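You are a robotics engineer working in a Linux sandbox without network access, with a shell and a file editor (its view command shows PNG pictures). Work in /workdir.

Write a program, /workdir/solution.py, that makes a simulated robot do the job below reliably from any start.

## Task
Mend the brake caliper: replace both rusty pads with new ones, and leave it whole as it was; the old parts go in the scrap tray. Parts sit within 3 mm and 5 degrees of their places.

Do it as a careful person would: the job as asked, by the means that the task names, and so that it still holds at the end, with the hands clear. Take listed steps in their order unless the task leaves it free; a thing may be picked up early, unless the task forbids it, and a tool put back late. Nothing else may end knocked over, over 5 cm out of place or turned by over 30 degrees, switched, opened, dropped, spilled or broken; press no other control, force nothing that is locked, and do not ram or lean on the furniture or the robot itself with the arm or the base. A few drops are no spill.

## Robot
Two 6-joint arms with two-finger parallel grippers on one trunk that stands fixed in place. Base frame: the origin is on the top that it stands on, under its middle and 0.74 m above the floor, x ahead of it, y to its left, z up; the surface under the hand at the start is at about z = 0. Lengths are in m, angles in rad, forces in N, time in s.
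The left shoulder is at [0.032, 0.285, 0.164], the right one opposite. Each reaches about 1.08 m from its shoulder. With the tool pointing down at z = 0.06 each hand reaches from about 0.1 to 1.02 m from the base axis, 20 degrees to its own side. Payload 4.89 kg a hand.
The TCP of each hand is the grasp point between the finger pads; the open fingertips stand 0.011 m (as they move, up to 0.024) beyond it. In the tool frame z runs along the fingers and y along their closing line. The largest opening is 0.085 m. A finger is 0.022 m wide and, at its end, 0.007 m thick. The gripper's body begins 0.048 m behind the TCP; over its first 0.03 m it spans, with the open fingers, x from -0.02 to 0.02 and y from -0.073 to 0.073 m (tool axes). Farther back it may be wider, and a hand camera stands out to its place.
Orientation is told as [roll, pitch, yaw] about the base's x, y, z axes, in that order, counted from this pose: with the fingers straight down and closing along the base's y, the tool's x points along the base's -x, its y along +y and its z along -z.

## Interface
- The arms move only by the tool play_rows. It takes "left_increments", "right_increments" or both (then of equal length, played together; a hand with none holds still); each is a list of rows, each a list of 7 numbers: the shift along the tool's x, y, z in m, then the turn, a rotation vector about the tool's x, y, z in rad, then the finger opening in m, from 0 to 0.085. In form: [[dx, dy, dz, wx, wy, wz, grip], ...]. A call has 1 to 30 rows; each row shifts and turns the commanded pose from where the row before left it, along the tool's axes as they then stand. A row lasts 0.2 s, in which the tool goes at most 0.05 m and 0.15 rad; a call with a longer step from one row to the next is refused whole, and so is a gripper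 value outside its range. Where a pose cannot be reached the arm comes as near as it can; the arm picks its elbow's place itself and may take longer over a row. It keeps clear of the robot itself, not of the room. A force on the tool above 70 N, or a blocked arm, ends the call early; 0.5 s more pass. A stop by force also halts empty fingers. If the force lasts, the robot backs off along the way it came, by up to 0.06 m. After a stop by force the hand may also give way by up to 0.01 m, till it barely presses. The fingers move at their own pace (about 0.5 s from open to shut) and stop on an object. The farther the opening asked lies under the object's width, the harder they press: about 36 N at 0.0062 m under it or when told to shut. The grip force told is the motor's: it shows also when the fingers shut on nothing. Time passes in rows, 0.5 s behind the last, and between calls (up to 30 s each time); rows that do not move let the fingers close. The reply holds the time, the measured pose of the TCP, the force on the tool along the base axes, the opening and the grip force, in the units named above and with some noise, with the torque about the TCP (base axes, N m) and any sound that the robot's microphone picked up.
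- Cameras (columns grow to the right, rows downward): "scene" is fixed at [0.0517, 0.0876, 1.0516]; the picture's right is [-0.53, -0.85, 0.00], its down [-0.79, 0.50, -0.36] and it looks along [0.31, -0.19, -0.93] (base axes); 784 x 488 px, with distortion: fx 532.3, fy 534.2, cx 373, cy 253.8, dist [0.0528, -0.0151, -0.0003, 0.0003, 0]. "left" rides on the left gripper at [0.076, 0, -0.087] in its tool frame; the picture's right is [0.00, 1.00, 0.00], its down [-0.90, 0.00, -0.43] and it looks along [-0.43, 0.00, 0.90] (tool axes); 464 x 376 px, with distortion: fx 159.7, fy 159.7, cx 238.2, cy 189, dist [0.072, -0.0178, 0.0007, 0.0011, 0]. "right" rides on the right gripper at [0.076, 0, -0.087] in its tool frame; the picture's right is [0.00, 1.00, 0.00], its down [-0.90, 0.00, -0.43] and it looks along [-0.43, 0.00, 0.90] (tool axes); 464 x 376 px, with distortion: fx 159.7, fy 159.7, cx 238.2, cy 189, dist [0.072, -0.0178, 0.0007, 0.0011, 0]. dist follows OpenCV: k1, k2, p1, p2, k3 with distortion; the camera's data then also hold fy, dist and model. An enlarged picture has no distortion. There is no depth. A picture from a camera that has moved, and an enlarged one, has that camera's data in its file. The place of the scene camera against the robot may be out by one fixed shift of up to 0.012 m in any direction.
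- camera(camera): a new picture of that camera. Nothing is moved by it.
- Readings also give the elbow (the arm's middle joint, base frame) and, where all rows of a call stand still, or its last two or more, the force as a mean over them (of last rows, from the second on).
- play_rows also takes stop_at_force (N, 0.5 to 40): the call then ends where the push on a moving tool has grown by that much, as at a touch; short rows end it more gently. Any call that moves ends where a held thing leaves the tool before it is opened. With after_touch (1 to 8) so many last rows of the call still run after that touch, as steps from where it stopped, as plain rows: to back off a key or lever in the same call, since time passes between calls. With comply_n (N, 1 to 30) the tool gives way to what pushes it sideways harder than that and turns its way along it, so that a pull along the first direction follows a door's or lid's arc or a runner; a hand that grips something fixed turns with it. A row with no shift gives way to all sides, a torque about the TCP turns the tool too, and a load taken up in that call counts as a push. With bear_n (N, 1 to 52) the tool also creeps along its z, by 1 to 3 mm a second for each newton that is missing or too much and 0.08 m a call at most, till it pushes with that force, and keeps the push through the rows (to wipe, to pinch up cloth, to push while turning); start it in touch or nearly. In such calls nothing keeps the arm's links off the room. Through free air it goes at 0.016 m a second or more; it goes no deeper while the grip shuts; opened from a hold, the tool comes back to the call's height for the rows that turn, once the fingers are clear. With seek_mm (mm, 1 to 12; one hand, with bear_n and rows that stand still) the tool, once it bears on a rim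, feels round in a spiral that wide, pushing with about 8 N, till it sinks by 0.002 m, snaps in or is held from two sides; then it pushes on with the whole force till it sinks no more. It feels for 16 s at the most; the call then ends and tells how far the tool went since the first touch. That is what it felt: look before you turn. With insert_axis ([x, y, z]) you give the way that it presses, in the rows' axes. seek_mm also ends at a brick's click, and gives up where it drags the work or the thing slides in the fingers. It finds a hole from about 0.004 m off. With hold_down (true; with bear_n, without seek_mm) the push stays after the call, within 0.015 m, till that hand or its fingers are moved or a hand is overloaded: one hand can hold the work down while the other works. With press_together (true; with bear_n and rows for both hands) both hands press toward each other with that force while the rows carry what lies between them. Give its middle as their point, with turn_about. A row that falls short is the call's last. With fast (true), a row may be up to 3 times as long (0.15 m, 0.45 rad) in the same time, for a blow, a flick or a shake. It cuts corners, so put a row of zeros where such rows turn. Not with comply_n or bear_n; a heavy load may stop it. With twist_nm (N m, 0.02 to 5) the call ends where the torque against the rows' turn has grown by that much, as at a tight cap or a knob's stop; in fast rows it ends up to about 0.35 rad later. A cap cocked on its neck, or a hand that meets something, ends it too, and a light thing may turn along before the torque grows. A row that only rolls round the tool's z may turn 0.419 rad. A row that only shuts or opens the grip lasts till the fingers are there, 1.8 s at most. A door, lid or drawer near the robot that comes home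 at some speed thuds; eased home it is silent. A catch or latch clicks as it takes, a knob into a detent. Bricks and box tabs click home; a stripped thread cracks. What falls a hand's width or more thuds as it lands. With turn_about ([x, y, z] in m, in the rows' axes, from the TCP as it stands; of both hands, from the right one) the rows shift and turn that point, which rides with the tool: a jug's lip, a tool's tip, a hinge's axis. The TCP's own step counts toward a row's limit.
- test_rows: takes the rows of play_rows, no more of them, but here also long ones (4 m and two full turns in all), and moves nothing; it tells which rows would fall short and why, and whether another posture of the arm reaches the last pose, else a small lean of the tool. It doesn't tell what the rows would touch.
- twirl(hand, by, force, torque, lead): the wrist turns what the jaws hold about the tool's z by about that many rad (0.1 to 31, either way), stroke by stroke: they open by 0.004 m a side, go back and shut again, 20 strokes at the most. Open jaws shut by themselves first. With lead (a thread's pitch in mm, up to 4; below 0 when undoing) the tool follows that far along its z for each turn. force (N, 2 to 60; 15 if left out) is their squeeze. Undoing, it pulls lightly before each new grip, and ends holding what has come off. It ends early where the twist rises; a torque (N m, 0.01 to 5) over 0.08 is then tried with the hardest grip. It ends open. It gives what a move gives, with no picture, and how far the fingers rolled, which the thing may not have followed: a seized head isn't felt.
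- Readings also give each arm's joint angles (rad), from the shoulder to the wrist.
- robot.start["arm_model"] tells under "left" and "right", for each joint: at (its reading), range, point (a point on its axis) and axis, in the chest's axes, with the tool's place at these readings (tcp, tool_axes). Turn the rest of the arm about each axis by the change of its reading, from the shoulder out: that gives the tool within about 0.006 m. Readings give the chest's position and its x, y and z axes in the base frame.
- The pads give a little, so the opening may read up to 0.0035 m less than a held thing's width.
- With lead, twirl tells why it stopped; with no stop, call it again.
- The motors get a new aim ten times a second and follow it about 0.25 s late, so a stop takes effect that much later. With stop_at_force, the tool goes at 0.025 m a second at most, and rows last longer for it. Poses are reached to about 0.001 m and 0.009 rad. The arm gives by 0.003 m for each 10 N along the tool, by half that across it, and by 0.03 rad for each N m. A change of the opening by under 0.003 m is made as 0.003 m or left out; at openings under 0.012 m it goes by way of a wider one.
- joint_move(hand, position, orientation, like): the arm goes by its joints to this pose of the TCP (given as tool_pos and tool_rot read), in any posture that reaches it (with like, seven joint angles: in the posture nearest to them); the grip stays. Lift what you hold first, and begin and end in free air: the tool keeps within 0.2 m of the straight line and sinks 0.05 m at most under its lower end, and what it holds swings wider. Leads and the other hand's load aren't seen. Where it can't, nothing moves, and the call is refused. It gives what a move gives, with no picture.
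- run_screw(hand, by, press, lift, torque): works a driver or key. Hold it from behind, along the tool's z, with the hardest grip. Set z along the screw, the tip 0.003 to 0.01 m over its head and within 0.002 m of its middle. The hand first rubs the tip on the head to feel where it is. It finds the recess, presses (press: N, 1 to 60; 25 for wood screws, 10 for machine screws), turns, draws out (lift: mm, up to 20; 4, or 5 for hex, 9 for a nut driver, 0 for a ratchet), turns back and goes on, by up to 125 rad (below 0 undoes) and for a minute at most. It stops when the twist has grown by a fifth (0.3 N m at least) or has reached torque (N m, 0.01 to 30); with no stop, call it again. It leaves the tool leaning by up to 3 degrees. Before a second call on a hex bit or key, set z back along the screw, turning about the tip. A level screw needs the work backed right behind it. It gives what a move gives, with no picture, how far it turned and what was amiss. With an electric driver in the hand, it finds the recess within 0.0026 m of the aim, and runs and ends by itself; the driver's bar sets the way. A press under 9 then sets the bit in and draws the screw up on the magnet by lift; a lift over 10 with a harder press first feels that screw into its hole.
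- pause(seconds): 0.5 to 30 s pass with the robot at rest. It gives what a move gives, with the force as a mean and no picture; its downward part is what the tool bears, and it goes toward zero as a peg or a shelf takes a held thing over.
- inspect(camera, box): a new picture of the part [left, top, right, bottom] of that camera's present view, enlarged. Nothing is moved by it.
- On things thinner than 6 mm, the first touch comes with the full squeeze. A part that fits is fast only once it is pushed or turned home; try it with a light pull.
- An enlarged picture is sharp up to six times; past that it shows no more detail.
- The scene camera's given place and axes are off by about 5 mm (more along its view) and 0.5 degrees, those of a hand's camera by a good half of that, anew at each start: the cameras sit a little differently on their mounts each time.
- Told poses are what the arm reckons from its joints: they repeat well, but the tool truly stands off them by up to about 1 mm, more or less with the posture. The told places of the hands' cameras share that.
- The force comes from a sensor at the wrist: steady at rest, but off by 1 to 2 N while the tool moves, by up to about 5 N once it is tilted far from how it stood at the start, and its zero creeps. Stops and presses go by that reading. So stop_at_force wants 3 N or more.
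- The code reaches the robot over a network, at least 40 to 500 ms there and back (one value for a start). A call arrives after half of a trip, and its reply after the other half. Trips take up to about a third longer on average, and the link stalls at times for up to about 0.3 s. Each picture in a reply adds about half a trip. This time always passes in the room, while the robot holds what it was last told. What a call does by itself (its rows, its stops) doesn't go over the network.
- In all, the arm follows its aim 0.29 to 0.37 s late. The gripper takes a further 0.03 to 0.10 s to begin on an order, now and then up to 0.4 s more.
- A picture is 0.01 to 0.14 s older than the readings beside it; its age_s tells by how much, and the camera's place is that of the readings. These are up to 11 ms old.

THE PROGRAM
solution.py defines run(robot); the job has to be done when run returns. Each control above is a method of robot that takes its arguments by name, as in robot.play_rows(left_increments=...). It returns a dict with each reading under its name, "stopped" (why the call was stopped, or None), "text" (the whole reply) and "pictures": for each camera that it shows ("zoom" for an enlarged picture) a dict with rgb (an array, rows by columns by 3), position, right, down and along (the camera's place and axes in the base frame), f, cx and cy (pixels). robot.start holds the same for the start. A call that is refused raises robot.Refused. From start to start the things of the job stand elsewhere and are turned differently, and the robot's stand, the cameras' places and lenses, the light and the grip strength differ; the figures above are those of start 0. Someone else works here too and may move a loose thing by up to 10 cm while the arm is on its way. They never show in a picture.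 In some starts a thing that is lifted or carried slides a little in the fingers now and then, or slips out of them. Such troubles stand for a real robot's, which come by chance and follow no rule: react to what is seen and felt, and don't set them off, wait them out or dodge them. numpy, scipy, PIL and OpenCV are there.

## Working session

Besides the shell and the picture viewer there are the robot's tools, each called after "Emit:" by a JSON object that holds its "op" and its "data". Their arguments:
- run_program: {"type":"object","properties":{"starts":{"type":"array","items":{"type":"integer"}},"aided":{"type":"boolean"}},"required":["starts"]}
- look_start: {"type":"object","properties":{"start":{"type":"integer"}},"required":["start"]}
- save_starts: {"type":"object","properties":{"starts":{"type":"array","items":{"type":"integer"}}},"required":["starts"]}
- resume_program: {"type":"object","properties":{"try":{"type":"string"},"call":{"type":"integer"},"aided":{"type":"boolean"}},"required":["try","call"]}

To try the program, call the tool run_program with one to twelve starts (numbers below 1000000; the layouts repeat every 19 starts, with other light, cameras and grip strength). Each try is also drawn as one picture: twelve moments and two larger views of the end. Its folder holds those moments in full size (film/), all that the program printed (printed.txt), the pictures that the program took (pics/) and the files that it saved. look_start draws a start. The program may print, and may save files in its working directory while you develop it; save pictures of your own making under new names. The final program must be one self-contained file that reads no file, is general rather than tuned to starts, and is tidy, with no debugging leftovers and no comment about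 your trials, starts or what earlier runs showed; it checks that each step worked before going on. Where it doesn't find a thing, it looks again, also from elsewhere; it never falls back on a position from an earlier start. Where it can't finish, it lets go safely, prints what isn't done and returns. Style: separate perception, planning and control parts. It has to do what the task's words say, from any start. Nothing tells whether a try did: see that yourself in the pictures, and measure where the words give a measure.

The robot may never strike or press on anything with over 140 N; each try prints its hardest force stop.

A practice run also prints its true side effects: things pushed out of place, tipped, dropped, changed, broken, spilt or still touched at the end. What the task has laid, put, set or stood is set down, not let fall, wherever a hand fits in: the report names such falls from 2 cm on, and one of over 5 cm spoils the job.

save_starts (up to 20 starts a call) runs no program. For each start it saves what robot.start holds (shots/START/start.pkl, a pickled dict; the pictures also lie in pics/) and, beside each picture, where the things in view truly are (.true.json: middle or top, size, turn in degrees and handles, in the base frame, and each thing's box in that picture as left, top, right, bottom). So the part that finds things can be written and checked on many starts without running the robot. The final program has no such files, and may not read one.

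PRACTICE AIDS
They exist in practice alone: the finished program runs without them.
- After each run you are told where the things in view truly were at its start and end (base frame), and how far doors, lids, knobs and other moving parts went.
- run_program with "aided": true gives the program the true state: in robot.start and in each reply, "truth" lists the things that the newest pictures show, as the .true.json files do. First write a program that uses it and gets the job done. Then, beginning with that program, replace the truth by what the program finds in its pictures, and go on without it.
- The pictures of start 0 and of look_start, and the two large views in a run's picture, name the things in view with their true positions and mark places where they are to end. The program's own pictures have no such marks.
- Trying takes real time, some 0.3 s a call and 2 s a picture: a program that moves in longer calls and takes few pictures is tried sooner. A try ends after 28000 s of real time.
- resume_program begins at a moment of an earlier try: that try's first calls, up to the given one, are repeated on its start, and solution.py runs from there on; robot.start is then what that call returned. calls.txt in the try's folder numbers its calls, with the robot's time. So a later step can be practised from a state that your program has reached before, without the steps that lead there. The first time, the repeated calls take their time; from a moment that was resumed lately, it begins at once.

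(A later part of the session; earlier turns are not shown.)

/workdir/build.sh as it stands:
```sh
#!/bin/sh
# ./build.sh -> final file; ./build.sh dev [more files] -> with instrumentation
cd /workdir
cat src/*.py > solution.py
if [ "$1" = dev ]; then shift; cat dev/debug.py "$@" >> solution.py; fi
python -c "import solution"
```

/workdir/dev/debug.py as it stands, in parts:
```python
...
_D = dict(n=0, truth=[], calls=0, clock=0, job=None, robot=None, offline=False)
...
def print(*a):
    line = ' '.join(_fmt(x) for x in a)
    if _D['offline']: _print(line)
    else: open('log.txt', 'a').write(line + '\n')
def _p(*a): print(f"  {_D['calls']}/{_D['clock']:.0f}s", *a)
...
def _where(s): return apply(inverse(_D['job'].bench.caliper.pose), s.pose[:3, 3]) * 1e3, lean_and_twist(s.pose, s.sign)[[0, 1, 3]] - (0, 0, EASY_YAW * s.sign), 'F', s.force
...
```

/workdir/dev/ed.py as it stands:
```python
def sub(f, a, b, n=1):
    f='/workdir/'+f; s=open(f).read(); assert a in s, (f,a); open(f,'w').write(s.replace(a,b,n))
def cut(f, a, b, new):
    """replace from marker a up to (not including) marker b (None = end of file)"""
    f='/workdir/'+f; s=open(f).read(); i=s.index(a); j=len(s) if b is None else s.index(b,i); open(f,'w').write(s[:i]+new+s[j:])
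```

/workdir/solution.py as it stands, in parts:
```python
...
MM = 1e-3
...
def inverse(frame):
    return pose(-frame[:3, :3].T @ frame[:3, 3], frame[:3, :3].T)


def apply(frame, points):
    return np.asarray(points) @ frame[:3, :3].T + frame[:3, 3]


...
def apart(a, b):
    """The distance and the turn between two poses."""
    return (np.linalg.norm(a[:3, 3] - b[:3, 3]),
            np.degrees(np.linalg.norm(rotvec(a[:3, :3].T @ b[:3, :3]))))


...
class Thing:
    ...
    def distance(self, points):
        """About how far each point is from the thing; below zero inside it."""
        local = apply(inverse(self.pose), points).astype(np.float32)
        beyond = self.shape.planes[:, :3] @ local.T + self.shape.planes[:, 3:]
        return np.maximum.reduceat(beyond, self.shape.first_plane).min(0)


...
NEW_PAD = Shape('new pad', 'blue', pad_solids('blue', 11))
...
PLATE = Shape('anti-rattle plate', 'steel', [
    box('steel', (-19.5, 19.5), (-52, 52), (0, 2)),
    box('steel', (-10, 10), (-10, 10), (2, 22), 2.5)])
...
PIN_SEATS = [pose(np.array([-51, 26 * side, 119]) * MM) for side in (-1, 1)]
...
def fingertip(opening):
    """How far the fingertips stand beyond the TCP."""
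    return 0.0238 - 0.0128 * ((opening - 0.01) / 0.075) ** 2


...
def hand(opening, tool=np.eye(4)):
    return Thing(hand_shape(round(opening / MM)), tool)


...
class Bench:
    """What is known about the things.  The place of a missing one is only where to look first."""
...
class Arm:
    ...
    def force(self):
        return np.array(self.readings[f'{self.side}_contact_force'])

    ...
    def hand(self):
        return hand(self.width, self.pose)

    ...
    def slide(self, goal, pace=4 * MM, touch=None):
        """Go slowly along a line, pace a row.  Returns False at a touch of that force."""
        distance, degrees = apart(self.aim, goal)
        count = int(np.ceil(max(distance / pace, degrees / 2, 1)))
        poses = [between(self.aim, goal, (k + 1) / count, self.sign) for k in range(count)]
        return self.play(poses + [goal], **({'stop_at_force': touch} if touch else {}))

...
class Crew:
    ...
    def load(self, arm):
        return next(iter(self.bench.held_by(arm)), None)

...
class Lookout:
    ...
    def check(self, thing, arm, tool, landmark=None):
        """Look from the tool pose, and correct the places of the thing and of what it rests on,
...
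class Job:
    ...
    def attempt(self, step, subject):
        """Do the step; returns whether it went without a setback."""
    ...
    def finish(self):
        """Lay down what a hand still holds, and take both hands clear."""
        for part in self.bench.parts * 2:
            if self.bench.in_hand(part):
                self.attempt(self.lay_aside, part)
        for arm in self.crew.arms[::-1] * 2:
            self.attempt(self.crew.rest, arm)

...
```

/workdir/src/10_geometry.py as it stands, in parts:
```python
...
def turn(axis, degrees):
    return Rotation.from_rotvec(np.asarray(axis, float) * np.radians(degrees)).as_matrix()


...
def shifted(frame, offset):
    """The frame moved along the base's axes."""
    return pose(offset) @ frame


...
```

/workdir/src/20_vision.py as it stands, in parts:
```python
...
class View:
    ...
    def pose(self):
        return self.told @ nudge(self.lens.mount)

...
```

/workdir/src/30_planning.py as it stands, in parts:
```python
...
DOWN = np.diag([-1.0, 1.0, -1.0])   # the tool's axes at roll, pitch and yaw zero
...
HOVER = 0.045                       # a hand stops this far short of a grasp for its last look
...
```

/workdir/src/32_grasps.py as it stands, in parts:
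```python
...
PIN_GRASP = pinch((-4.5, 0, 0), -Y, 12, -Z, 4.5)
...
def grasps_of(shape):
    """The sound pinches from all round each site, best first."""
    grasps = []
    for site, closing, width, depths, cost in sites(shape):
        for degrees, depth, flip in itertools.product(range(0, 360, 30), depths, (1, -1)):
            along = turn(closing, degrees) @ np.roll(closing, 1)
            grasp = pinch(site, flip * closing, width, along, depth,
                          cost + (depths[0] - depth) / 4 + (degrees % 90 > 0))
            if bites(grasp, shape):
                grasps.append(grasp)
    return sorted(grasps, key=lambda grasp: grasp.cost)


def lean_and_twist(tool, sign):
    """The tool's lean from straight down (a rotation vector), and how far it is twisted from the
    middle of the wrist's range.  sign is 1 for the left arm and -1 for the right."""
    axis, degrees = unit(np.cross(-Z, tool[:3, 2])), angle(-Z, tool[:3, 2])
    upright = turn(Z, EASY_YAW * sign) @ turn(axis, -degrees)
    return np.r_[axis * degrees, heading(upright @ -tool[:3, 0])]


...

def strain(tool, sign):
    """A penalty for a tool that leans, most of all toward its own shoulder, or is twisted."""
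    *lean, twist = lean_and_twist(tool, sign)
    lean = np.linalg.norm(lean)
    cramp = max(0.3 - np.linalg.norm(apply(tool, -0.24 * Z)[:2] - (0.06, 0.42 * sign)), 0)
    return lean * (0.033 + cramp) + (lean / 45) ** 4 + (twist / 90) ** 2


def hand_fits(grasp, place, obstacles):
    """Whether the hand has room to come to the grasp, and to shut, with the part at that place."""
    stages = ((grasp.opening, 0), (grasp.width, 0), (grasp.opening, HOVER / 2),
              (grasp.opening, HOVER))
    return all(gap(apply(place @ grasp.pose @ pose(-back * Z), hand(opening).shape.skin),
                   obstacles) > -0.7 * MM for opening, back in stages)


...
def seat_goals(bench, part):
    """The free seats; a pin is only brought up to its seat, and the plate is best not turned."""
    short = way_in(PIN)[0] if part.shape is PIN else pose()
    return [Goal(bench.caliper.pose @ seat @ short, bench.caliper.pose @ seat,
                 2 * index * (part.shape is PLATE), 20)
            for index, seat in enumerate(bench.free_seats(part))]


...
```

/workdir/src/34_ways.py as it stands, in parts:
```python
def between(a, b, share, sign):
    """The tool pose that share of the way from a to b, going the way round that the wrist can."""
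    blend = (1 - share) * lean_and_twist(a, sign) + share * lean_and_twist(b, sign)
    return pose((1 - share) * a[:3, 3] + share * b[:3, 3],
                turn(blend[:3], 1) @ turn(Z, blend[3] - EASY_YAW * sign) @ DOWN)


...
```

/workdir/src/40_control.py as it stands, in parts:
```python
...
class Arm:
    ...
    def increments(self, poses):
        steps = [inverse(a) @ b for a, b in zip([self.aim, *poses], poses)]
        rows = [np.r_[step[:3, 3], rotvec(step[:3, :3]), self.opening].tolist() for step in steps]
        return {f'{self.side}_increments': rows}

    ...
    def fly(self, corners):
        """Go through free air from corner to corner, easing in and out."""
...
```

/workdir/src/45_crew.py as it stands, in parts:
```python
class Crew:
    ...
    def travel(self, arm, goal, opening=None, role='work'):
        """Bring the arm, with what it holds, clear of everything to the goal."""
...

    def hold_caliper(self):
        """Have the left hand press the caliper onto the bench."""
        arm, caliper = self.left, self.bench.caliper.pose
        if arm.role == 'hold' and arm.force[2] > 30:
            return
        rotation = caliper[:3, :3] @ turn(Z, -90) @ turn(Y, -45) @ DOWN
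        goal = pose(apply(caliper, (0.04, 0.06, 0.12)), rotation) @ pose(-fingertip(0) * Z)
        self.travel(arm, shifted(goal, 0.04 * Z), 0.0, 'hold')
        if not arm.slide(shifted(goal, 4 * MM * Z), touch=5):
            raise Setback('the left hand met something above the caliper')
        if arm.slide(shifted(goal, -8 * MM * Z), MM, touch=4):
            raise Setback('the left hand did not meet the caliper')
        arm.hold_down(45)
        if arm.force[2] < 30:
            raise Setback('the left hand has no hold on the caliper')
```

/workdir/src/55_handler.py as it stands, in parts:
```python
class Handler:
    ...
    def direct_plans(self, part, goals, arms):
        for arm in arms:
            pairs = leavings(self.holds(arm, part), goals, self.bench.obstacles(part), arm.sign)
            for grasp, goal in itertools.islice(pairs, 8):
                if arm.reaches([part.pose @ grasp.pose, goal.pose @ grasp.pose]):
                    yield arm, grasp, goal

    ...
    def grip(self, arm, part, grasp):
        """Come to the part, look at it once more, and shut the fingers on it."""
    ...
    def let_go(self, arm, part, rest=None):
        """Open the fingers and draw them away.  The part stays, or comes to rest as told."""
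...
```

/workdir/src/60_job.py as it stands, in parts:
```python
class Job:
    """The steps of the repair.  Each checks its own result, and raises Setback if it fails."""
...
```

```bash
cd /workdir && cat dev/debug.py; cat lg.sh last.sh; cat dev/x_fric.py | head -40; ./build.sh; ls dev
```

```text
# ---------------- dev-only instrumentation ----------------
import pickle as _pickle, time as _time, io as _io, os as _os, traceback as _tb, re as _re
_NAMES = {'caliper': 'four-piston caliper', 'pin': 'retaining pin', 'new pad': 'new blue pad'}
_SHAPES = {s.name: s for s in (CALIPER, STAND, TRAY, PIN, PLATE, NEW_PAD, RUSTY_PAD, TRUNK)}
_D = dict(n=0, truth=[], calls=0, clock=0, job=None, robot=None, offline=False)
_print = print
def _fmt(x):
    return '[' + ' '.join(f'{v:.1f}'.replace('-0.0', '0').replace('.0', '') for v in x) + ']' if isinstance(x, np.ndarray) else str(x)
def print(*a):
    line = ' '.join(_fmt(x) for x in a)
    if _D['offline']: _print(line)
    else: open('log.txt', 'a').write(line + '\n')
def _p(*a): print(f"  {_D['calls']}/{_D['clock']:.0f}s", *a)
class _Pk(_pickle.Pickler):
    def persistent_id(s, o):
        if isinstance(o, Shape) and _SHAPES.get(o.name) is o: return o.name
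        if isinstance(o, _Robot): return 'robot'
        if isinstance(o, type) and globals().get(o.__name__) is o and o.__name__ not in ('Rotation',): return 'class ' + o.__name__
class _Un(_pickle.Unpickler):
    def persistent_load(s, k): return _D['robot'] if k == 'robot' else globals()[k[6:]] if k.startswith('class ') else _SHAPES[k]
def _save(name, o):
    with open(name, 'wb') as f: _Pk(f).dump(o)
def _load(name): return _Un(open(name, 'rb')).load()
View.__getstate__ = lambda s: {k: v for k, v in s.__dict__.items() if k not in ('balanced', 'layers')}
def _vs(s, d):
    s.__dict__.update(d); s.layers = {}; s.balanced = cv2.GaussianBlur((s.rgb / (255 * s.lens.tint)).astype(np.float32), (0, 0), 0.7)
View.__setstate__ = _vs
Shape.__getstate__ = lambda s: {k: v for k, v in s.__dict__.items() if k != 'skin'}
class _Robot:
    def __init__(s, r): s._r = r; s.start = r.start; s.Refused = r.Refused; _D['robot'] = s
    def __getattr__(s, name):
        f = getattr(s._r, name)
        def g(**kw):
            r = f(**kw); _D['calls'] += 1; _D['clock'] = r.get('clock', _D['clock'])
            if r.get('pictures') and 'truth' in r: _D['truth'] = r['truth']
            if r.get('heard'): _p('SOUND', r['heard'])
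            side = 'left' if 'left_increments' in kw else 'right'
            if r['stopped']: _p('touch' if 'as was asked' in r['stopped'] else 'STOP ' + r['stopped'].split(': ')[-1][:40], side, np.array(r[f'{side}_tool_pos']) * 1e3, 'F', np.array(r[f'{side}_contact_force']))
            if name == 'test_rows' and 'short' in r['text']: _p('test', side, r['text'].split('(')[1][:60])
            return r
        return g
def _true(t, truth=None):
    c = [x for x in (truth or _D['truth']) if x['name'] == _NAMES.get(t.shape.name, t.shape.name)]
    m = apply(t.pose, _SHAPES[t.shape.name].middle)
    return m, min(c, key=lambda x: np.linalg.norm(x['centre'] - m)) if c else None
def _err(t):
    m, x = _true(t)
    return f"err {_fmt((m - x['centre']) * 1e3)} y{x['yaw']:.0f} t{x['tilt']}" if x else ''
def _overlay(views, t, others, tag):
    ims = []
    for v in views:
        im = v.rgb.copy()
        for u in v.project(outline(t, v, others, 6)[0]): cv2.circle(im, tuple((u * 16).astype(int)), 10, (0, 255, 0), -1, cv2.LINE_AA, 4)
        ims.append(cv2.resize(im, (400, 326), interpolation=cv2.INTER_AREA))
    im = np.hstack(ims); cv2.putText(im, tag, (3, 14), 0, 0.5, (255, 255, 0)); return im[:, :, ::-1]
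def _draw(views, t, others, tag):
    _D['n'] += 1; cv2.imwrite(f"fit_{_D['calls']:03d}_{_D['n']:03d}.jpg", _overlay(views, t, others, f"{_D['calls']} {tag}"))
def _wrap(cls, name):
    def deco(new):
        old = getattr(cls, name); setattr(cls, name, lambda *a, **k: new(old, *a, **k))
    return deco
@_wrap(Evidence, 'best')
def _(old, s, guesses, spread, *a):
    global LEAST_LIKENESS
    keep = LEAST_LIKENESS; LEAST_LIKENESS = -1; t = old(s, guesses, spread, *a); LEAST_LIKENESS = keep
    l = s.likeness(t); _D['fit'] = s, t, l
    if l < keep and not _D['offline']: _report('REJECT')
    return t if l >= keep else None
def _report(tag):
    s, t, l = _D['fit']
    rel = t.pose if t.shape.name == 'caliper' else inverse(_D['job'].bench.caliper.pose) @ t.pose
    _p(tag, t.shape.name.split()[0], f'v{len(s.views)} {l:.2f}/{edge_share(t, s.views, s.others):.2f}', rel[:3, 3] * 1e3, np.degrees(rotvec(rel[:3, :3])), _err(t))
    _draw(s.views, t, s.others, f'{t.shape.name} {l:.2f}')
@_wrap(Lookout, 'note')
def _(old, s, thing, found):
    if found is not None and not _D['offline']: _report('fit')
    old(s, thing, found)
for _n in ('follow_support', 'follow_part', 'pinpoint'):
    @_wrap(Lookout, _n)
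    def _(old, s, thing, views, *a, _n=_n):
        if not _D['offline']: _save(f"case_{_D['calls']:03d}_{_n}.pkl", (s, thing, views, a, _D['truth']))
        return old(s, thing, views, *a)
_fwm = fit_with_mount
def fit_with_mount(t, views, others):
    _save(f"case_{_D['calls']:03d}_mount.pkl", (t, views, others, _D['truth']))
    t = _fwm(t, views, others); _p('mount', views[0].lens.mount * 1e3, np.array([edge_share(t, [v], others) for v in views]), t.pose[:2, 3] * 1e3, f'{heading(t.pose[:3, 0]):.2f}'); _draw(views, t, others, 'cal'); return t
def _where(s): return apply(inverse(_D['job'].bench.caliper.pose), s.pose[:3, 3]) * 1e3, lean_and_twist(s.pose, s.sign)[[0, 1, 3]] - (0, 0, EASY_YAW * s.sign), 'F', s.force
@_wrap(Arm, 'set_opening')
def _(old, s, o):
    old(s, o); _p(s.side, f'jaws {o * 1e3:.0f}>{s.width * 1e3:.1f}', f"{s.readings[s.side + '_grip_force']:.0f}N", *_where(s))
@_wrap(Job, 'attempt')
def _(old, s, step, subject):
    _D['job'] = s
    for a in s.crew.arms: a.readings.pop('pictures', None)
    _save(f"state_{_D['calls']:03d}.pkl", (s, {k: dict(v, rgb=np.zeros(v['rgb'].shape[:2] + (0,))) for k, v in _D['robot'].start['pictures'].items()}))
    return old(s, step, subject)
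def _resume(robot, name):
    job, pics = _load(name); robot.start = dict(robot.start, pictures=pics); _D['job'] = job
    _D['calls'] = int(_re.findall(r'\d+', name)[-1])
    return job
_main = run
def run(robot):
    t0 = _time.time()
    try: _main(_Robot(robot))
    except Exception: print(_tb.format_exc()); raise
    _p(f'END cpu {_time.process_time():.0f}s wall {_time.time() - t0:.0f}s')
    lines = open('log.txt').read().splitlines()
    _print(' | '.join([l.strip()[:60] for l in lines if _re.match(r'  [a-z]', l)][:5] + lines[-2:-1]))
@_wrap(Arm, 'haul')
def _(old, s, goal):
    old(s, goal); _p('haul', (goal - s.pose)[:3, 3] * 1e3, f'w{s.width * 1e3:.1f}', *_where(s))
#!/bin/sh
# lg.sh RUN_startN FROMCALL TOCALL [regex to drop]: condensed log
awk -v a=$2 -v b=$3 '{split($1,p,"/"); if (p[2]!="") c=p[1]+0; if (c>=a && c<=b) print}' /workdir/runs/$1/log.txt | grep -vE "${4:-fit (caliper|pad|scrap)}" | sed 's/ y-*[0-9]* t/ t/; s/^ *//; s/right/R/; s/left/L/; s/anti-rattle/plate/' | cut -c1-125
#!/bin/sh
# last.sh [start] : log of the newest run
d=$(ls -d /workdir/runs/*start${1:-*} | tail -1); echo $d; cat $d/log.txt
def _feel(arm, way, steps, tag):
    out = []
    for d in steps:
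        arm.slide(shifted(arm.aim, d * MM * way))
        f = arm.force @ way
        out.append(f'{_where(arm)[0][0]:.1f}:{f:.0f}')
        if abs(f) > 26: break
    _p(tag, *out, f'w{arm.width*1e3:.1f}')
def _main(robot):
    job = Job(robot); b = job.bench; arm = job.crew.right
    job.uncalibrated = [arm]
    for t in b.supports: job.attempt(job.lookout.find, t)
    job.attempt(job.survey, None)
    job.crew.hold_caliper()
    pin = b.pins[0]
    job.lookout.check(pin, arm, pin.pose @ PIN_GRASP.pose @ pose(-HOVER * Z))
    x = b.caliper.pose[:3, 0]
    def at(back):
        arm.ease(); arm.set_opening(0.024); g = pin.pose @ pose(-back * MM * X) @ PIN_GRASP.pose
        arm.slide(g, touch=6); arm.settle(g); arm.set_opening(0); arm.ease()
    at(0); _feel(arm, x, [-1.5] * 8, 'pull'); _feel(arm, x, [1.5] * 10, 'push'); 
    if _D.get('short'): job.finish(); print('end'); return
    at(8); _feel(arm, x, [1.5] * 9, 'slip')
    at(8); base = arm.aim
    for k in range(1, 7):
        arm.slide(base @ pose(-0.008 * X * -1) @ pose(rotation=turn(Z, k)) @ pose(-0.008 * X))
        _p('twist', k, f'w{arm.width*1e3:.1f}', *_where(arm), np.array(arm.readings['right_wrist_torque']) * 10)
    _feel(arm, x, [1.5] * 9, 'slip twisted')
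    arm.ease(); arm.set_opening(0.024); arm.slide(arm.aim @ pose(-HOVER * Z)); job.lookout.check(pin, arm, arm.aim)
    at(0); base = arm.aim; _feel(arm, x, [-1.5] * 2, 'preload')
    for k, a in enumerate((15, 0, 15, 0, 15, 0)):
        arm.slide(pin.pose @ pose(-(3 + 0.5 * k) * MM * X, turn(X, a)) @ inverse(pin.pose) @ base)
        _p('rock', a, *_where(arm))
    arm.ease(); arm.set_opening(0.024); arm.slide(arm.aim @ pose(-HOVER * Z)); job.lookout.check(pin, arm, arm.aim)
    job.finish(); print('end')
cal0.py
cases.py
col.py
debug.py
dims.py
e1.py
e2.py
e3.py
e4.py
e5.py
e6.py
e7.py
e8.py
e9.py
ed.py
geo.py
m0.npy
pushlog.py
t1.py
v.py
x_fric.py
x_pin.py
xlib.py
```

Emit:
{"op": "run_program", "data": {"starts": [200]}}

```text
start 200: the program ran to its end; ended at 757 s after 374 calls; force stops 0; side effects: none; picture: runs/019_start200/film.png
truly, at the start (base frame, m): new blue pad middle [0.226, -0.187, 0.054], turned -73.0 degrees; new blue pad middle [0.17, -0.204, 0.054], turned 107.0 degrees; anti-rattle plate middle [0.33, 0.04, 0.123], turned -90.0 degrees; retaining pin middle [0.324, 0.066, 0.119], turned -90.0 degrees; retaining pin middle [0.324, 0.014, 0.119], turned -90.0 degrees; rusty pad middle [0.353, 0.04, 0.096], turned -90.0 degrees; rusty pad middle [0.307, 0.04, 0.096], turned 90.0 degrees; scrap tray inside top [0.315, 0.295, 0.004], turned -90.0 degrees; leaflet middle [0.601, 0.088, 0.133], turned -87.0 degrees; four-piston caliper middle [0.33, 0.04, 0.065], turned -90.0 degrees; scrap tray middle [0.315, 0.295, 0.014], turned -90.0 degrees
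truly, at the end (base frame, m): new blue pad middle [0.348, 0.04, 0.096], turned -90.0 degrees; new blue pad middle [0.313, 0.04, 0.096], turned 90.0 degrees; anti-rattle plate middle [0.331, 0.041, 0.123], turned -90.0 degrees; retaining pin middle [0.324, 0.066, 0.12], turned -90.0 degrees; retaining pin middle [0.324, 0.014, 0.12], turned -90.0 degrees; rusty pad middle [0.347, 0.245, 0.008], turned 0.0 degrees; rusty pad middle [0.285, 0.346, 0.008], turned 180.0 degrees; scrap tray inside top [0.315, 0.295, 0.004], turned -90.0 degrees; leaflet middle [0.601, 0.088, 0.133], turned -87.0 degrees
find: caliper
find: pad stand
find: scrap tray
survey: caliper
draw: pin
draw: pin
lay aside: anti-rattle plate
scrap: rusty pad
scrap: rusty pad
seat: new pad
seat: new pad
seat: anti-rattle plate
push home: pin
push home: pin
review: caliper
The caliper is mended.
```

```bash
cd /workdir && cp solution.py bak/s019_final.py && ls shots | tr '\n' ' ' && ls shots/0 && python - <<'E'
import json,glob
for s in range(19):
    seen={}
    for f in glob.glob(f'shots/{s}/**/*.true.json',recursive=True):
        t=json.load(open(f))
        t=t if isinstance(t,list) else t.get('things',t)
        for x in t:
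            if 'blue' in x['name'] or 'caliper' in x['name']:
                c=x.get('centre') or x.get('middle')
                seen[tuple(round(v,3) for v in c[:2])]=(x['name'][:4],round(x.get('yaw',0)))
    print(s,seen)
E
./lg.sh 017_start3 150 400 | head -40
```

```text
0 1 10 11 12 13 14 15 16 17 18 2 3 4 5 6 7 8 9 pics
start.pkl
0 {(0.224, -0.282): ('new ', -126), (0.177, -0.247): ('new ', 54), (0.33, -0.01): ('four', -90)}
1 {(0.304, -0.315): ('new ', -73), (0.249, -0.332): ('new ', 107), (0.33, -0.06): ('four', -90)}
2 {(0.312, -0.158): ('new ', -88), (0.254, -0.159): ('new ', 92), (0.28, 0.04): ('four', -90)}
3 {(0.25, -0.301): ('new ', -98), (0.192, -0.293): ('new ', 82), (0.28, -0.06): ('four', -90)}
4 {(0.475, -0.228): ('new ', -122), (0.426, -0.197): ('new ', 58), (0.38, 0.04): ('four', -90)}
5 {(0.424, -0.335): ('new ', -114), (0.371, -0.311): ('new ', 66), (0.33, -0.06): ('four', -90)}
6 {(0.388, -0.231): ('new ', -110), (0.334, -0.21): ('new ', 70)}
7 {(0.395, -0.234): ('new ', -111), (0.34, -0.213): ('new ', 69), (0.33, 0.04): ('four', -90)}
8 {(0.326, -0.285): ('new ', -94), (0.268, -0.282): ('new ', 86), (0.38, -0.06): ('four', -90)}
9 {(0.379, -0.304): ('new ', -78), (0.323, -0.316): ('new ', 102), (0.38, -0.11): ('four', -90)}
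10 {(0.226, -0.187): ('new ', -73), (0.17, -0.204): ('new ', 107), (0.33, 0.04): ('four', -90)}
11 {(0.348, -0.238): ('new ', -62), (0.296, -0.265): ('new ', 118), (0.33, -0.01): ('four', -90)}
12 {(0.463, -0.339): ('new ', -123), (0.414, -0.307): ('new ', 57), (0.38, -0.06): ('four', -90)}
13 {(0.308, -0.295): ('new ', -113), (0.254, -0.272): ('new ', 67), (0.33, -0.06): ('four', -90)}
14 {(0.381, -0.176): ('new ', -85), (0.323, -0.181): ('new ', 95), (0.38, 0.04): ('four', -90)}
15 {(0.409, -0.28): ('new ', -86), (0.351, -0.284): ('new ', 94), (0.38, -0.06): ('four', -90)}
16 {(0.281, -0.298): ('new ', -64), (0.229, -0.323): ('new ', 116), (0.28, -0.06): ('four', -90)}
17 {(0.374, -0.296): ('new ', -92), (0.316, -0.294): ('new ', 88), (0.33, -0.06): ('four', -90)}
18 {(0.325, -0.182): ('new ', -126), (0.278, -0.148): ('new ', 54), (0.38, 0.04): ('four', -90)}
156/412s touch L [252 150 72.6] F [0.9 1.3 -3.9]
160/420s L jaws 85>85.3 0N [-28 211.7 71.7] [-0.1 -42.2 -90] F [0.9 1.8 -2.5]
165/430s fit rusty v2 0.94/0.97 [33.5 212 9.7] [-127.2 0.2 127.2] err [-0.4 -0.1 0.2] t90
seat: new pad
167/435s test R row 2: the arm would meet the robot's body; short by 0.037 m
168/435s test R row 2: the arm would meet the robot's body; short by 0.037 m
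169/435s test R row 2: the arm would meet the robot's body; short by 0.033 m
170/435s test R row 2: the arm would meet the robot's body; short by 0.036 m
171/435s test R row 2: the arm would meet the robot's body; short by 0.033 m
172/435s test R row 2: the arm would meet the robot's body; short by 0.036 m
173/435s test R row 2: the arm would meet the robot's body; short by 0.033 m
174/435s test R row 2: the arm would meet the robot's body; short by 0.033 m
175/435s test L row 2: the arm would meet the other arm; short by 0.043 m an
176/435s test L row 2: the arm would meet the other arm; short by 0.08 m and
177/435s test L row 2: the arm would meet the other arm; short by 0.043 m an
178/435s test L row 2: the arm would meet the other arm; short by 0.042 m an
179/435s test L row 2: the arm would meet the other arm; short by 0.08 m and
180/435s test L row 2: the arm would meet the other arm; short by 0.037 m an
181/435s test L row 2: the arm would meet the other arm; short by 0.042 m an
182/435s test L row 2: the arm would meet the other arm; short by 0.037 m an
183/435s test L row 2: the arm would meet the other arm; short by 0.043 m an
184/435s test L row 2: the arm would meet the other arm; short by 0.043 m an
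185/435s test L row 2: the arm would meet the other arm; short by 0.043 m an
186/435s test L row 2: the arm would meet the other arm; short by 0.043 m an
187/435s test L row 2: the arm would meet the other arm; short by 0.043 m an
188/435s test L row 2: the arm would meet the other arm; short by 0.043 m an
189/435s test L row 2: the arm would meet the other arm; short by 0.043 m an
190/435s test L row 2: the arm would meet the other arm; short by 0.043 m an
191/435s test R row 2: the arm would meet the robot's body; short by 0.037 m
192/435s test R row 2: the arm would meet the robot's body; short by 0.037 m
193/435s test R row 2: the arm would meet the robot's body; short by 0.037 m
194/435s test R row 2: the arm would meet the robot's body; short by 0.037 m
195/435s test R row 2: the arm would meet the robot's body; short by 0.037 m
196/435s test R row 2: the arm would meet the robot's body; short by 0.037 m
197/435s test R row 2: the arm would meet the robot's body; short by 0.037 m
198/435s test R row 2: the arm would meet the robot's body; short by 0.037 m
no hand can take the new pad to its place
find: new pad
207/476s fit new v3 0.87/0.86 [-93.1 -232 9.3] [-0.3 2 -7.4] err [1 -0.6 1.1] t3
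seat: new pad
```

```bash
cd /workdir && cat > dev/x_reach.py <<'E'
def _main(robot):
    job = Job(robot); arm = job.crew.right; _D['job'] = job
    arm.fly([pose((0.35, -0.25, 0.3), DOWN)])
    res = []
    rng = np.random.default_rng(0)
    for k in range(500):
        r, h = rng.uniform(0.14, 0.23), rng.uniform(10, 70)
        p = np.array([0.06, -0.42, 0.09]) + r * turn(Z, h) @ X
        yaw = rng.choice([90, -90]) + rng.uniform(-40, 30)
        lean = rng.choice([0, 0, 15, -15, 30, -30])
        tool = pose(p, turn(Z, yaw) @ turn(Y, lean) @ DOWN)
        if abs(lean_and_twist(tool, -1)[3]) > 150: continue
        goals = [shifted(tool, 0.1 * Z), tool @ pose(-HOVER * Z), tool, shifted(tool, 0.05 * Z)]
        poses = [between(arm.aim, goals[0], 0.5, -1)] + goals
        t = robot._r.test_rows(**arm.increments(poses))['text']
        res.append((r, h, yaw, lean, tool, t))
    _pickle.dump(res, open('reach.pkl', 'wb')); print('end')
E
./build.sh dev dev/x_reach.py
```

```text
(no output)
```

Emit:
{"op": "run_program", "data": {"starts": [3], "aided": true}}

```text
start 3: the program ran to its end; ended at 192 s after 357 calls; force stops 0; side effects: none; picture: runs/020_start3/film.png
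truly, at the start (base frame, m): new blue pad middle [0.25, -0.301, 0.054], turned -98.0 degrees; new blue pad middle [0.192, -0.293, 0.054], turned 82.0 degrees; anti-rattle plate middle [0.28, -0.06, 0.123], turned -90.0 degrees; retaining pin middle [0.274, -0.034, 0.119], turned -90.0 degrees; retaining pin middle [0.274, -0.086, 0.119], turned -90.0 degrees; rusty pad middle [0.303, -0.06, 0.096], turned -90.0 degrees; rusty pad middle [0.257, -0.06, 0.096], turned 90.0 degrees; scrap tray inside top [0.265, 0.195, 0.004], turned -90.0 degrees; leaflet middle [0.519, -0.167, 0.133], turned -77.0 degrees; pad stand middle [0.221, -0.297, 0.017], turned -98.0 degrees; four-piston caliper middle [0.28, -0.06, 0.065], turned -90.0 degrees; firing order chart middle [0.861, -0.06, 0.133], turned 90.0 degrees; scrap tray middle [0.265, 0.195, 0.014], turned -90.0 degrees
truly, at the end (base frame, m): new blue pad middle [0.25, -0.301, 0.054], turned -98.0 degrees; new blue pad middle [0.192, -0.293, 0.054], turned 82.0 degrees; anti-rattle plate middle [0.28, -0.06, 0.123], turned -90.0 degrees; retaining pin middle [0.274, -0.034, 0.119], turned -90.0 degrees; retaining pin middle [0.274, -0.086, 0.119], turned -90.0 degrees; rusty pad middle [0.303, -0.06, 0.096], turned -90.0 degrees; rusty pad middle [0.257, -0.06, 0.096], turned 90.0 degrees; scrap tray inside top [0.265, 0.195, 0.004], turned -90.0 degrees; leaflet middle [0.519, -0.167, 0.133], turned -77.0 degrees; pad stand middle [0.221, -0.297, 0.017], turned -98.0 degrees; four-piston caliper middle [0.28, -0.06, 0.065], turned -90.0 degrees; firing order chart middle [0.861, -0.06, 0.133], turned 90.0 degrees; scrap tray middle [0.265, 0.195, 0.014], turned -90.0 degrees
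end
```

```bash
cd /workdir && python - <<'E'
import pickle,numpy as np,collections,re
res=pickle.load(open('runs/020_start3/reach.pkl','rb'))
print(collections.Counter(re.sub(r'[\d.]+','#',r[5].split('(')[1][:45]) if 'short' in r[5] else 'ok' for r in res))
print([r[5] for r in res if 'short' in r[5]][0][:600])
ok=np.array(['short' not in r[5] for r in res])
best=[]
for back in np.arange(0,0.4,0.02):
  for bx in np.arange(0,0.12,0.02):
   for by in np.arange(-0.5,-0.3,0.02):
    d=np.array([np.linalg.norm((r[4]@[0,0,-back,1])[:2]-(bx,by)) for r in res])
    e=min((np.sum((d>t)!=ok),t) for t in d)
    best.append((e[0],round(e[1],3),round(back,2),round(bx,2),round(by,2)))
print(len(res),ok.sum(),sorted(best)[:5])
for L in (0,15,30):
  for sgn in ((1,) if L==0 else (1,-1)):
    print('lean',L,'wrist toward y',sgn)
    for h0 in range(10,70,15):
        rr=sorted((round(r[0]*1e3),o) for r,o in zip(res,ok) if abs(r[3])==L and h0<=r[1]<h0+15 and (L==0 or -r[4][1,2]*sgn>0))
        print('  h',h0,' '.join(f"{a}{'+' if b else '-'}" for a,b in rr))
E
```

```text
Counter({"row #: the arm would meet the robot's body; s": 232, 'ok': 122, "row #: the arm can't take that pose from this": 2})
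right hand would fall short: row 3, 4, 5 (row 3: the arm would meet the robot's body; short by 0.039 m and 0.0 rad; no clear posture reaches the last pose from here; it does with the tool turned by [-0.157, -0.209, 0.0] rad about the base axes)
356 122 [(np.int64(16), np.float64(0.308), np.float64(0.22), np.float64(0.0), np.float64(-0.5)), (np.int64(17), np.float64(0.264), np.float64(0.22), np.float64(0.02), np.float64(-0.46)), (np.int64(17), np.float64(0.281), np.float64(0.2), np.float64(0.02), np.float64(-0.48)), (np.int64(17), np.float64(0.291), np.float64(0.22), np.float64(0.0), np.float64(-0.48)), (np.int64(18), np.float64(0.237), np.float64(0.2), np.float64(0.04), np.float64(-0.44))]
lean 0 wrist toward y 1
  h 10 142- 147- 160- 163- 176- 177- 180- 183- 184- 186- 190- 190- 195- 195- 196+ 203- 204- 205- 205+ 210- 210- 212+ 217+ 218+ 221+ 222+ 225+ 228+
  h 25 141- 144- 147- 156- 158- 159- 167- 173- 174- 176- 178- 182- 187- 189- 191- 192- 197- 200- 203- 205+ 207+ 210+ 214+ 214+ 216+ 217+ 220+ 224+ 229+
  h 40 141- 146- 146- 147- 151- 160- 167- 167- 169- 174- 179- 185- 191- 191- 197- 200- 201- 202- 202- 205- 211- 213+ 215+ 217+ 218+ 218+ 218+ 221+ 222+ 227+
  h 55 142- 146- 149- 158- 162- 163- 164- 165- 165- 166- 166- 167- 169- 171- 175- 175- 177- 177- 180- 181- 185- 186- 194- 195- 197- 208- 214+ 220+ 222+ 222+ 228+
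lean 15 wrist toward y 1
  h 10 173- 191+ 194+ 202- 210+ 213+ 215+
  h 25 151- 152- 154- 157- 158- 165- 169- 174+ 180+ 182+ 192+ 194+ 208+ 216+ 217+ 223+
  h 40 140- 150- 166- 182+ 192+ 196+ 196+ 204+ 213+ 217+ 219+
  h 55 140- 141- 143- 146- 155- 155- 159- 163- 164- 171+ 177+ 180+ 191+ 191+ 203+ 204+ 213+ 216+ 220+ 228+ 229+
lean 15 wrist toward y -1
  h 10 145- 147- 150- 161- 168- 171- 190- 190- 200- 204- 211- 226-
  h 25 148- 151- 155- 156- 159- 159- 173- 183- 201- 201- 205- 207- 208- 215- 218- 219- 222- 224- 227-
  h 40 140- 144- 155- 161- 164- 172- 177- 182- 187- 204- 219-
  h 55 149- 151- 153- 158- 162- 169- 173- 179- 193- 209- 210- 221- 226-
lean 30 wrist toward y 1
  h 10 143- 143- 151- 151+ 153- 153- 153+ 163- 169+ 170+ 177- 187+ 188+ 188+ 192+ 193+ 194- 196+ 205+ 207+ 213+ 213+ 216+ 227+
  h 25 150- 154+ 168+ 171+ 175+ 177+ 182+ 187+ 201+ 219+ 221+ 222+ 222+ 222+
  h 40 141+ 142+ 147+ 149+ 150+ 153+ 156+ 160+ 168+ 192+ 193+ 214+ 219+ 228+
  h 55 141+ 148+ 151+ 156+ 157+ 171+ 189+ 190+ 194+ 199+ 200+ 224+
lean 30 wrist toward y -1
  h 10 142- 142- 144- 148- 153- 163- 168- 169- 169- 170- 172- 172- 173- 179- 183- 188- 191- 203- 214- 216- 219- 224- 225-
  h 25 154- 155- 164- 166- 169- 172- 179- 195- 200- 204- 205- 208- 209- 216- 218- 221- 224-
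  h 40 141- 143- 151- 171- 177- 190- 190- 202- 204- 206- 207- 215- 225-
  h 55 141- 144- 147- 153- 176- 181- 184- 192- 209- 222- 227-
```

```bash
cd /workdir && for s in 7 101; do grep -E "pull|push|slip|preload|rock|fit pin" runs/018_start$s/log.txt | cut -c1-170; done; ./lg.sh 017_start101 280 420 | grep -vE "jaws 2|fit (new|plate|rusty)" | head -60
```

```text
  34/80s fit pin v2 0.65/0.53 [-51.8 -26.1 118.5] [0 -2.6 0.5] err [-1.2 0.5 1.5] y-90 t90
  48/106s pull -56.6:4 -56.7:7 -57.1:12 -58.5:12 -59.8:12 -61.3:12 -62.6:13 -64.8:12 w12.1
  58/120s push -64.9:6 -64.8:-0 -64.7:-3 -64.6:-6 -64.4:-12 -64.0:-14 -62.6:-15 -61.6:-15 -59.6:-16 -58.1:-16 w12.1
  74/146s slip -64.3:-6 -64.2:-10 -63.4:-14 -62.4:-14 -60.8:-15 -59.6:-15 -58.8:-16 -57.0:-16 -55.6:-15 w12.1
  97/181s slip twisted -64.1:-7 -64.0:-10 -63.3:-15 -61.9:-16 -61.1:-17 -59.4:-16 -57.8:-17 -56.7:-17 -55.1:-17 w12.7
  106/197s fit pin v2 0.61/0.46 [-51.7 -26 118] [0 -4.1 0.3] err [-1.1 0.4 1.2] y-90 t90
  118/222s preload -57.1:2 -58.2:2 w0.0
  34/74s fit pin v2 0.73/0.55 [-50.9 -26 119.3] [0 1.4 0] err [0.4 0.1 -0.8] y-90 t90
  47/94s pull -55.2:7 -55.3:11 -55.5:14 -57.5:14 -58.6:14 -59.7:14 -61.9:14 -63.0:15 w11.9
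  57/106s push -63.0:11 -62.9:8 -62.8:2 -62.8:-2 -62.6:-8 -62.2:-12 -61.0:-14 -59.8:-15 -58.3:-15 -57.1:-15 w11.9
  76/130s slip -63.3:-6 -63.2:-9 -63.1:-12 -61.5:-14 -60.0:-14 -58.2:-13 -56.9:-15 -55.5:-15 -54.1:-15 w11.9
  100/162s slip twisted -64.1:-5 -64.0:-8 -62.9:-13 -61.9:-13 -59.8:-12 -58.7:-13 -56.9:-13 -56.2:-13 -54.5:-14 w12.9
  109/174s fit pin v2 0.75/0.67 [-57.3 -25.8 119.9] [0 1.8 -0.3] err [1 0.2 -1.5] y-91 t90
  117/190s preload -61.4:8 -61.5:11 w11.9
  118/192s rock 15 [-62.3 -30.8 138] [15.1 -0.2 179.7] F [10.5 0.5 0.6]
  119/195s rock 0 [-63.3 -26.3 138.7] [0.3 -0.1 179.9] F [8.2 0.1 1.4]
  120/198s rock 15 [-64 -31 138] [15 -0.2 180.1] F [11.9 0.6 0.1]
  121/200s rock 0 [-64.8 -26.4 138.6] [0.3 -0.4 179.7] F [11 0.8 0.4]
  122/203s rock 15 [-65.5 -31.1 137.9] [15 -0.2 179.8] F [11.4 -0.1 0.2]
  123/205s rock 0 [-66.6 -26.6 138.7] [0.3 -0.3 179.9] F [11.6 0.5 -0.1]
  130/215s fit pin v2 0.69/0.59 [-60.9 -26.4 120.4] [0 3.1 0.6] err [1.3 0.3 -2] y-90 t90
282/595s R jaws 18>18.2 0N [-61.9 -26.1 136.9] [0 -0.1 180] F [0 0.4 -0.7]
286/600s fit pin v2 0.79/0.76 [-105.9 -26 115.9] [0 -3 0] err [-0.2 0.5 0.2] t93
291/612s touch R [170.3 -36 134.2] F [0.5 0.9 0.1]
291/612s haul [42.7 0.4 2.4] w0.0 [-111 -26.4 134.2] [-0.3 0.7 180.1] F [0.5 0.9 0.1]
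296/619s fit pin v2 0.74/0.76 [-101.6 -21.3 118.3] [0 -0.7 -4] err [1.6 -0.1 -0.2] t92
305/631s fit pin v2 0.79/0.79 [-103.5 -21.9 116.5] [-0.1 -2.1 -3.4] err [-0.2 -0.1 -0.8] t92
307/631s fit pin v2 0.81/0.83 [-127.3 23 105.6] [0.1 -8.4 1.8] err [0.6 -0.4 -0.9] t99
the pin has not gone home
push home: pin
315/652s touch L [325.7 70 136.4] F [-0.4 2.3 0.9]
324/667s fit pin v2 0.74/0.75 [-100.7 -21.5 119.1] [0 0 -3.8] err [2.2 -0.1 0] t93
328/676s R jaws 0>11.9 29N [-104.9 -21.2 138.2] [0.2 0 181] F [0.7 2.1 0.4]
332/683s haul [0.2 -0.3 0.5] w11.6 [-86.7 -25.7 137.8] [-0.4 1.1 184.9] F [-15.7 -0.3 -0.6]
338/694s touch R [207.7 -43.1 137.3] F [1.7 0.8 0.9]
341/699s touch R [222.6 -42.5 140.6] F [7.5 2.1 -3.8]
341/699s haul [10.5 1.6 0] w5.6 [-72 -25.5 140.6] [-0.1 0 184.8] F [7.5 2.1 -3.8]
345/704s R jaws 18>18.2 0N [-72.6 -25.4 140.5] [0.4 0.2 185.1] F [0 0.8 0.2]
349/709s fit pin v2 0.73/0.60 [-96.8 -25.5 116.8] [0 -2.1 -0.3] err [-0.1 0.2 -0.5] t92
354/723s haul [0.2 0.3 0.2] w0.0 [-68.5 -26.3 136.4] [-0.2 0.6 185.1] F [-17.8 -1.6 0.6]
359/729s fit pin v2 0.67/0.49 [-50 -26.1 119.7] [0 2.5 0.5] err [1.5 0.2 -2.2] t91
push home: pin
363/734s fit pin v2 0.80/0.77 [-126.9 24.2 105.3] [0.1 -8.6 1.1] err [0.8 0.4 0] t99
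370/748s R jaws 0>11.9 29N [-134.6 23.9 123.9] [1.1 -8.6 186.3] F [1.1 1.6 1.1]
374/756s haul [-0.7 0.1 -0.3] w11.9 [-85.8 25.8 138.6] [-0.1 0.6 185.3] F [-8.2 -1.6 1]
378/762s touch R [206.1 7 142.2] F [0 1.1 -1.5]
379/764s touch R [205.7 7.9 135.3] F [1 0.4 0.8]
382/770s haul [0.7 -0.1 -0.2] w11.9 [-62.2 26.9 138.5] [-0.2 0.3 185.4] F [-10.7 -4.7 1.3]
390/780s fit pin v2 0.74/0.58 [-58.2 26 119.3] [0 1 0] err [0.6 -0.1 -1.4] t91
397/794s haul [0.9 -0.2 0.3] w0.0 [-69.2 26.3 136.3] [-0.1 1.4 185.6] F [-23.5 -0.8 0.7]
402/801s fit pin v2 0.66/0.48 [-50.2 26.1 119.6] [0 2.6 -0.3] err [0.7 -0.5 -1.3] t90
review: caliper
420/833s fit pin v2 0.68/0.55 [-50.7 -26 119.4] [0 1.3 0.2] err [0.1 0.3 -1.7] t91
```

```bash
cd /workdir && cat > /tmp/e.py <<'E'
from ed import *
sub('src/32_grasps.py', """        for degrees, depth, flip in itertools.product(range(0, 360, 30), depths, (1, -1)):
""", """        rounds = range(0, 360, 30 if cost else 15)
        for degrees, depth, flip in itertools.product(rounds, depths, (1, -1)):
""", 1)
cut('src/32_grasps.py', 'def strain(', 'def hand_fits(', '''def strain(tool, sign):
    """A penalty for a tool that leans or is twisted, or whose wrist is close to its shoulder."""
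    *lean, twist = lean_and_twist(tool, sign)
    lean = np.linalg.norm(lean)
    room = np.linalg.norm(apply(tool, -0.22 * Z)[:2] - (0.06, 0.42 * sign))
    cramp = lean * max(0.3 - room, 0) + 300 * max(0.225 - room, 0)
    return lean / 30 + (lean / 45) ** 4 + (twist / 90) ** 2 + cramp


''')
sub('src/32_grasps.py', "2 * index * (part.shape is PLATE), 20)", "2 * index * (part.shape is PLATE), 35 if part.shape is NEW_PAD else 20)", 1)
sub('src/55_handler.py', "for grasp, goal in itertools.islice(pairs, 8):", "for grasp, goal in itertools.islice(pairs, 20):", 1)
cut('src/45_crew.py', '    def hold_caliper(', '        if not arm.slide(shifted(goal, 4 * MM', '''    def hold_caliper(self, pin_seat):
        """Have the left hand press the caliper onto the bench, nearly in line with a pin."""
        arm, caliper = self.left, self.bench.caliper.pose
        tips = apply(caliper, (0.044, 0.06 if pin_seat[1, 3] > 0 else -0.008, 0.12))
        rotation = caliper[:3, :3] @ turn(Z, -90) @ turn(Y, -45) @ DOWN
        goal = pose(tips, rotation) @ pose(-fingertip(0) * Z)
        if arm.role == 'hold' and arm.force[2] > 30 and apart(arm.pose, goal)[0] < 0.02:
            return
        self.travel(arm, shifted(goal, 0.04 * Z), 0.0, 'hold')
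''')
E
PYTHONPATH=dev python /tmp/e.py; cat dev/ed.py; tail -22 src/45_crew.py
cat > dev/x_rock.py <<'E'
def _main(robot):
    job = Job(robot); b = job.bench; arm = job.crew.right
    for t in b.supports: job.attempt(job.lookout.find, t)
    job.attempt(job.survey, None)
    job.crew.hold_caliper(PIN_SEATS[0]); _p('hold', *_where(job.crew.left))
    pin = b.pins[0]
    job.handler.grip(arm, pin, PIN_GRASP)
    job.attempt(lambda _: None, None)
    seat = b.caliper.pose @ PIN_SEATS[0]; x = seat[:3, 0]
    base = inverse(seat) @ arm.aim
    out = 5
    arm.slide(seat @ pose(-out * MM * X) @ base); _p('preload', *_where(arm))
    for adv in (0, 0.7, 1.5, 3):
        log = []
        for k in range(6):
            out += adv
            arm.slide(seat @ pose(-out * MM * X, turn(X, 30 * (k % 2 == 0))) @ base)
            log.append(f'{_where(arm)[0][0]:.1f}:{arm.force @ x:.0f}')
        _p('rock', adv, *log, f'w{arm.width * 1e3:.1f}')
    job.handler.let_go(arm, pin); job.lookout.check(pin, arm, arm.aim)
    job.finish(); print('end')
E
./build.sh dev dev/x_rock.py; python - <<'E'
from solution import *
b=Bench(); b.caliper.place=pose()
rot=turn(Z,-90)@turn(Y,-45)@DOWN
for y in (-0.011,-0.008,-0.005,0.06):
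    g=pose((0.044,y,0.1205),rot)@pose(-fingertip(0)*Z)
    sk=apply(g,hand(0).shape.skin); sk=sk[sk[:,2]>0.118]
    pin=PIN_SEATS[y>0]
    import builtins
    builtins.print(y,[round(float(t.distance(sk).min())*1e3,1) for t in [b.caliper,*b.rusty_pads]], round(float(hand(0.026,pin@PIN_GRASP.pose).distance(sk).min())*1e3))
E
```

```text
def sub(f, a, b, n=1):
    f='/workdir/'+f; s=open(f).read(); assert a in s, (f,a); open(f,'w').write(s.replace(a,b,n))
def cut(f, a, b, new):
    """replace from marker a up to (not including) marker b (None = end of file)"""
    f='/workdir/'+f; s=open(f).read(); i=s.index(a); j=len(s) if b is None else s.index(b,i); open(f,'w').write(s[:i]+new+s[j:])
                         heading(caliper[:3, 0]) - 115 * arm.sign, 60)
        if arm.role != 'watch' or apart(arm.pose, goal)[0] > 0.015:
            self.travel(arm, goal, 0.0, 'watch')

    def hold_caliper(self, pin_seat):
        """Have the left hand press the caliper onto the bench, nearly in line with a pin."""
        arm, caliper = self.left, self.bench.caliper.pose
        tips = apply(caliper, (0.044, 0.06 if pin_seat[1, 3] > 0 else -0.008, 0.12))
        rotation = caliper[:3, :3] @ turn(Z, -90) @ turn(Y, -45) @ DOWN
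        goal = pose(tips, rotation) @ pose(-fingertip(0) * Z)
        if arm.role == 'hold' and arm.force[2] > 30 and apart(arm.pose, goal)[0] < 0.02:
            return
        self.travel(arm, shifted(goal, 0.04 * Z), 0.0, 'hold')
        if not arm.slide(shifted(goal, 4 * MM * Z), touch=5):
            raise Setback('the left hand met something above the caliper')
        if arm.slide(shifted(goal, -8 * MM * Z), MM, touch=4):
            raise Setback('the left hand did not meet the caliper')
        arm.hold_down(45)
        if arm.force[2] < 30:
            raise Setback('the left hand has no hold on the caliper')


-0.011 [2.7, 23.3, 4.2] 11
-0.008 [4.6, 23.6, 4.7] 11
-0.005 [2.9, 23.6, 4.7] 12
0.06 [6.2, 42.4, 16.8] 17
```

Emit:
{"op": "run_program", "data": {"starts": [101], "aided": true}}

```text
start 101: the program ran to its end; ended at 231 s after 85 calls; force stops 0; side effects: none; picture: runs/021_start101/film.png
truly, at the start (base frame, m): new blue pad middle [0.388, -0.231, 0.054], turned -110.0 degrees; new blue pad middle [0.334, -0.21, 0.054], turned 70.0 degrees; anti-rattle plate middle [0.28, -0.01, 0.123], turned -90.0 degrees; retaining pin middle [0.274, 0.016, 0.119], turned -90.0 degrees; retaining pin middle [0.274, -0.036, 0.119], turned -90.0 degrees; rusty pad middle [0.303, -0.01, 0.096], turned -90.0 degrees; rusty pad middle [0.257, -0.01, 0.096], turned 90.0 degrees; scrap tray inside top [0.265, 0.245, 0.004], turned -90.0 degrees; leaflet middle [0.574, -0.011, 0.133], turned -90.0 degrees; pad stand middle [0.361, -0.221, 0.017], turned -110.0 degrees; four-piston caliper middle [0.28, -0.01, 0.065], turned -90.0 degrees; firing order chart middle [0.861, -0.01, 0.133], turned 90.0 degrees
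truly, at the end (base frame, m): new blue pad middle [0.388, -0.231, 0.054], turned -110.0 degrees; new blue pad middle [0.334, -0.21, 0.054], turned 70.0 degrees; anti-rattle plate middle [0.28, -0.01, 0.123], turned -90.0 degrees; retaining pin middle [0.273, 0.016, 0.119], turned -90.0 degrees; retaining pin middle [0.253, -0.036, 0.12], turned -91.0 degrees; rusty pad middle [0.302, -0.01, 0.096], turned -90.0 degrees; rusty pad middle [0.257, -0.01, 0.096], turned 90.0 degrees; scrap tray inside top [0.265, 0.245, 0.004], turned -90.0 degrees; leaflet middle [0.574, -0.011, 0.133], turned -90.0 degrees; pad stand middle [0.361, -0.221, 0.017], turned -110.0 degrees
end
```

```bash
cd /workdir && ./lg.sh 021_start101 30 200
```

```text
31/65s mount [-0.7 0.1 7.6 0.7 0.1 0.6] [1 0.7 0.8 1] [280.5 -10.1] 0.03
35/82s touch L [324.2 -1.6 136.3] F [-0.4 2 1.5]
40/89s hold [43.6 9.6 135.4] [-46.7 -0.9 -90.5] F [-0.8 -0.4 45.9]
44/96s fit pin v2 0.72/0.54 [-50.5 -26.3 119.9] [0 3.3 1] err [0.4 0.6 -1.7] t90
48/106s R jaws 0>11.9 29N [-55.1 -26.1 137.9] [0.5 -0.4 179.9] F [0.7 1.6 0.1]
49/107s preload [-55.7 -26.4 138.2] [0.5 -1 179.9] F [14.5 1.5 0.4]
55/131s rock 0 -57.6:10 -58.1:7 -58.5:7 -58.8:4 -58.9:3 -59.2:5 w11.6
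61/155s rock 0.7 -59.4:4 -59.5:2 -59.6:0 -59.3:2 -59.7:-0 -59.3:2 w11.6
67/179s rock 1.5 -60.2:7 -60.8:8 -62.0:9 -63.8:8 -64.9:10 -66.5:10 w11.6
73/203s rock 3 -69.2:12 -72.1:11 -74.9:11 -78.0:11 -81.1:12 -84.0:10 w11.6
77/208s R jaws 24>23.1 0N [-83.9 -26 137.6] [0.1 -0.4 179.5] F [0.4 0.2 -0.2]
81/213s fit pin v2 0.75/0.70 [-70.1 -26.5 120.5] [0 2.7 0.7] err [1.6 0.6 -1.6] t91
end
85/231s END cpu 8s wall 331s
```

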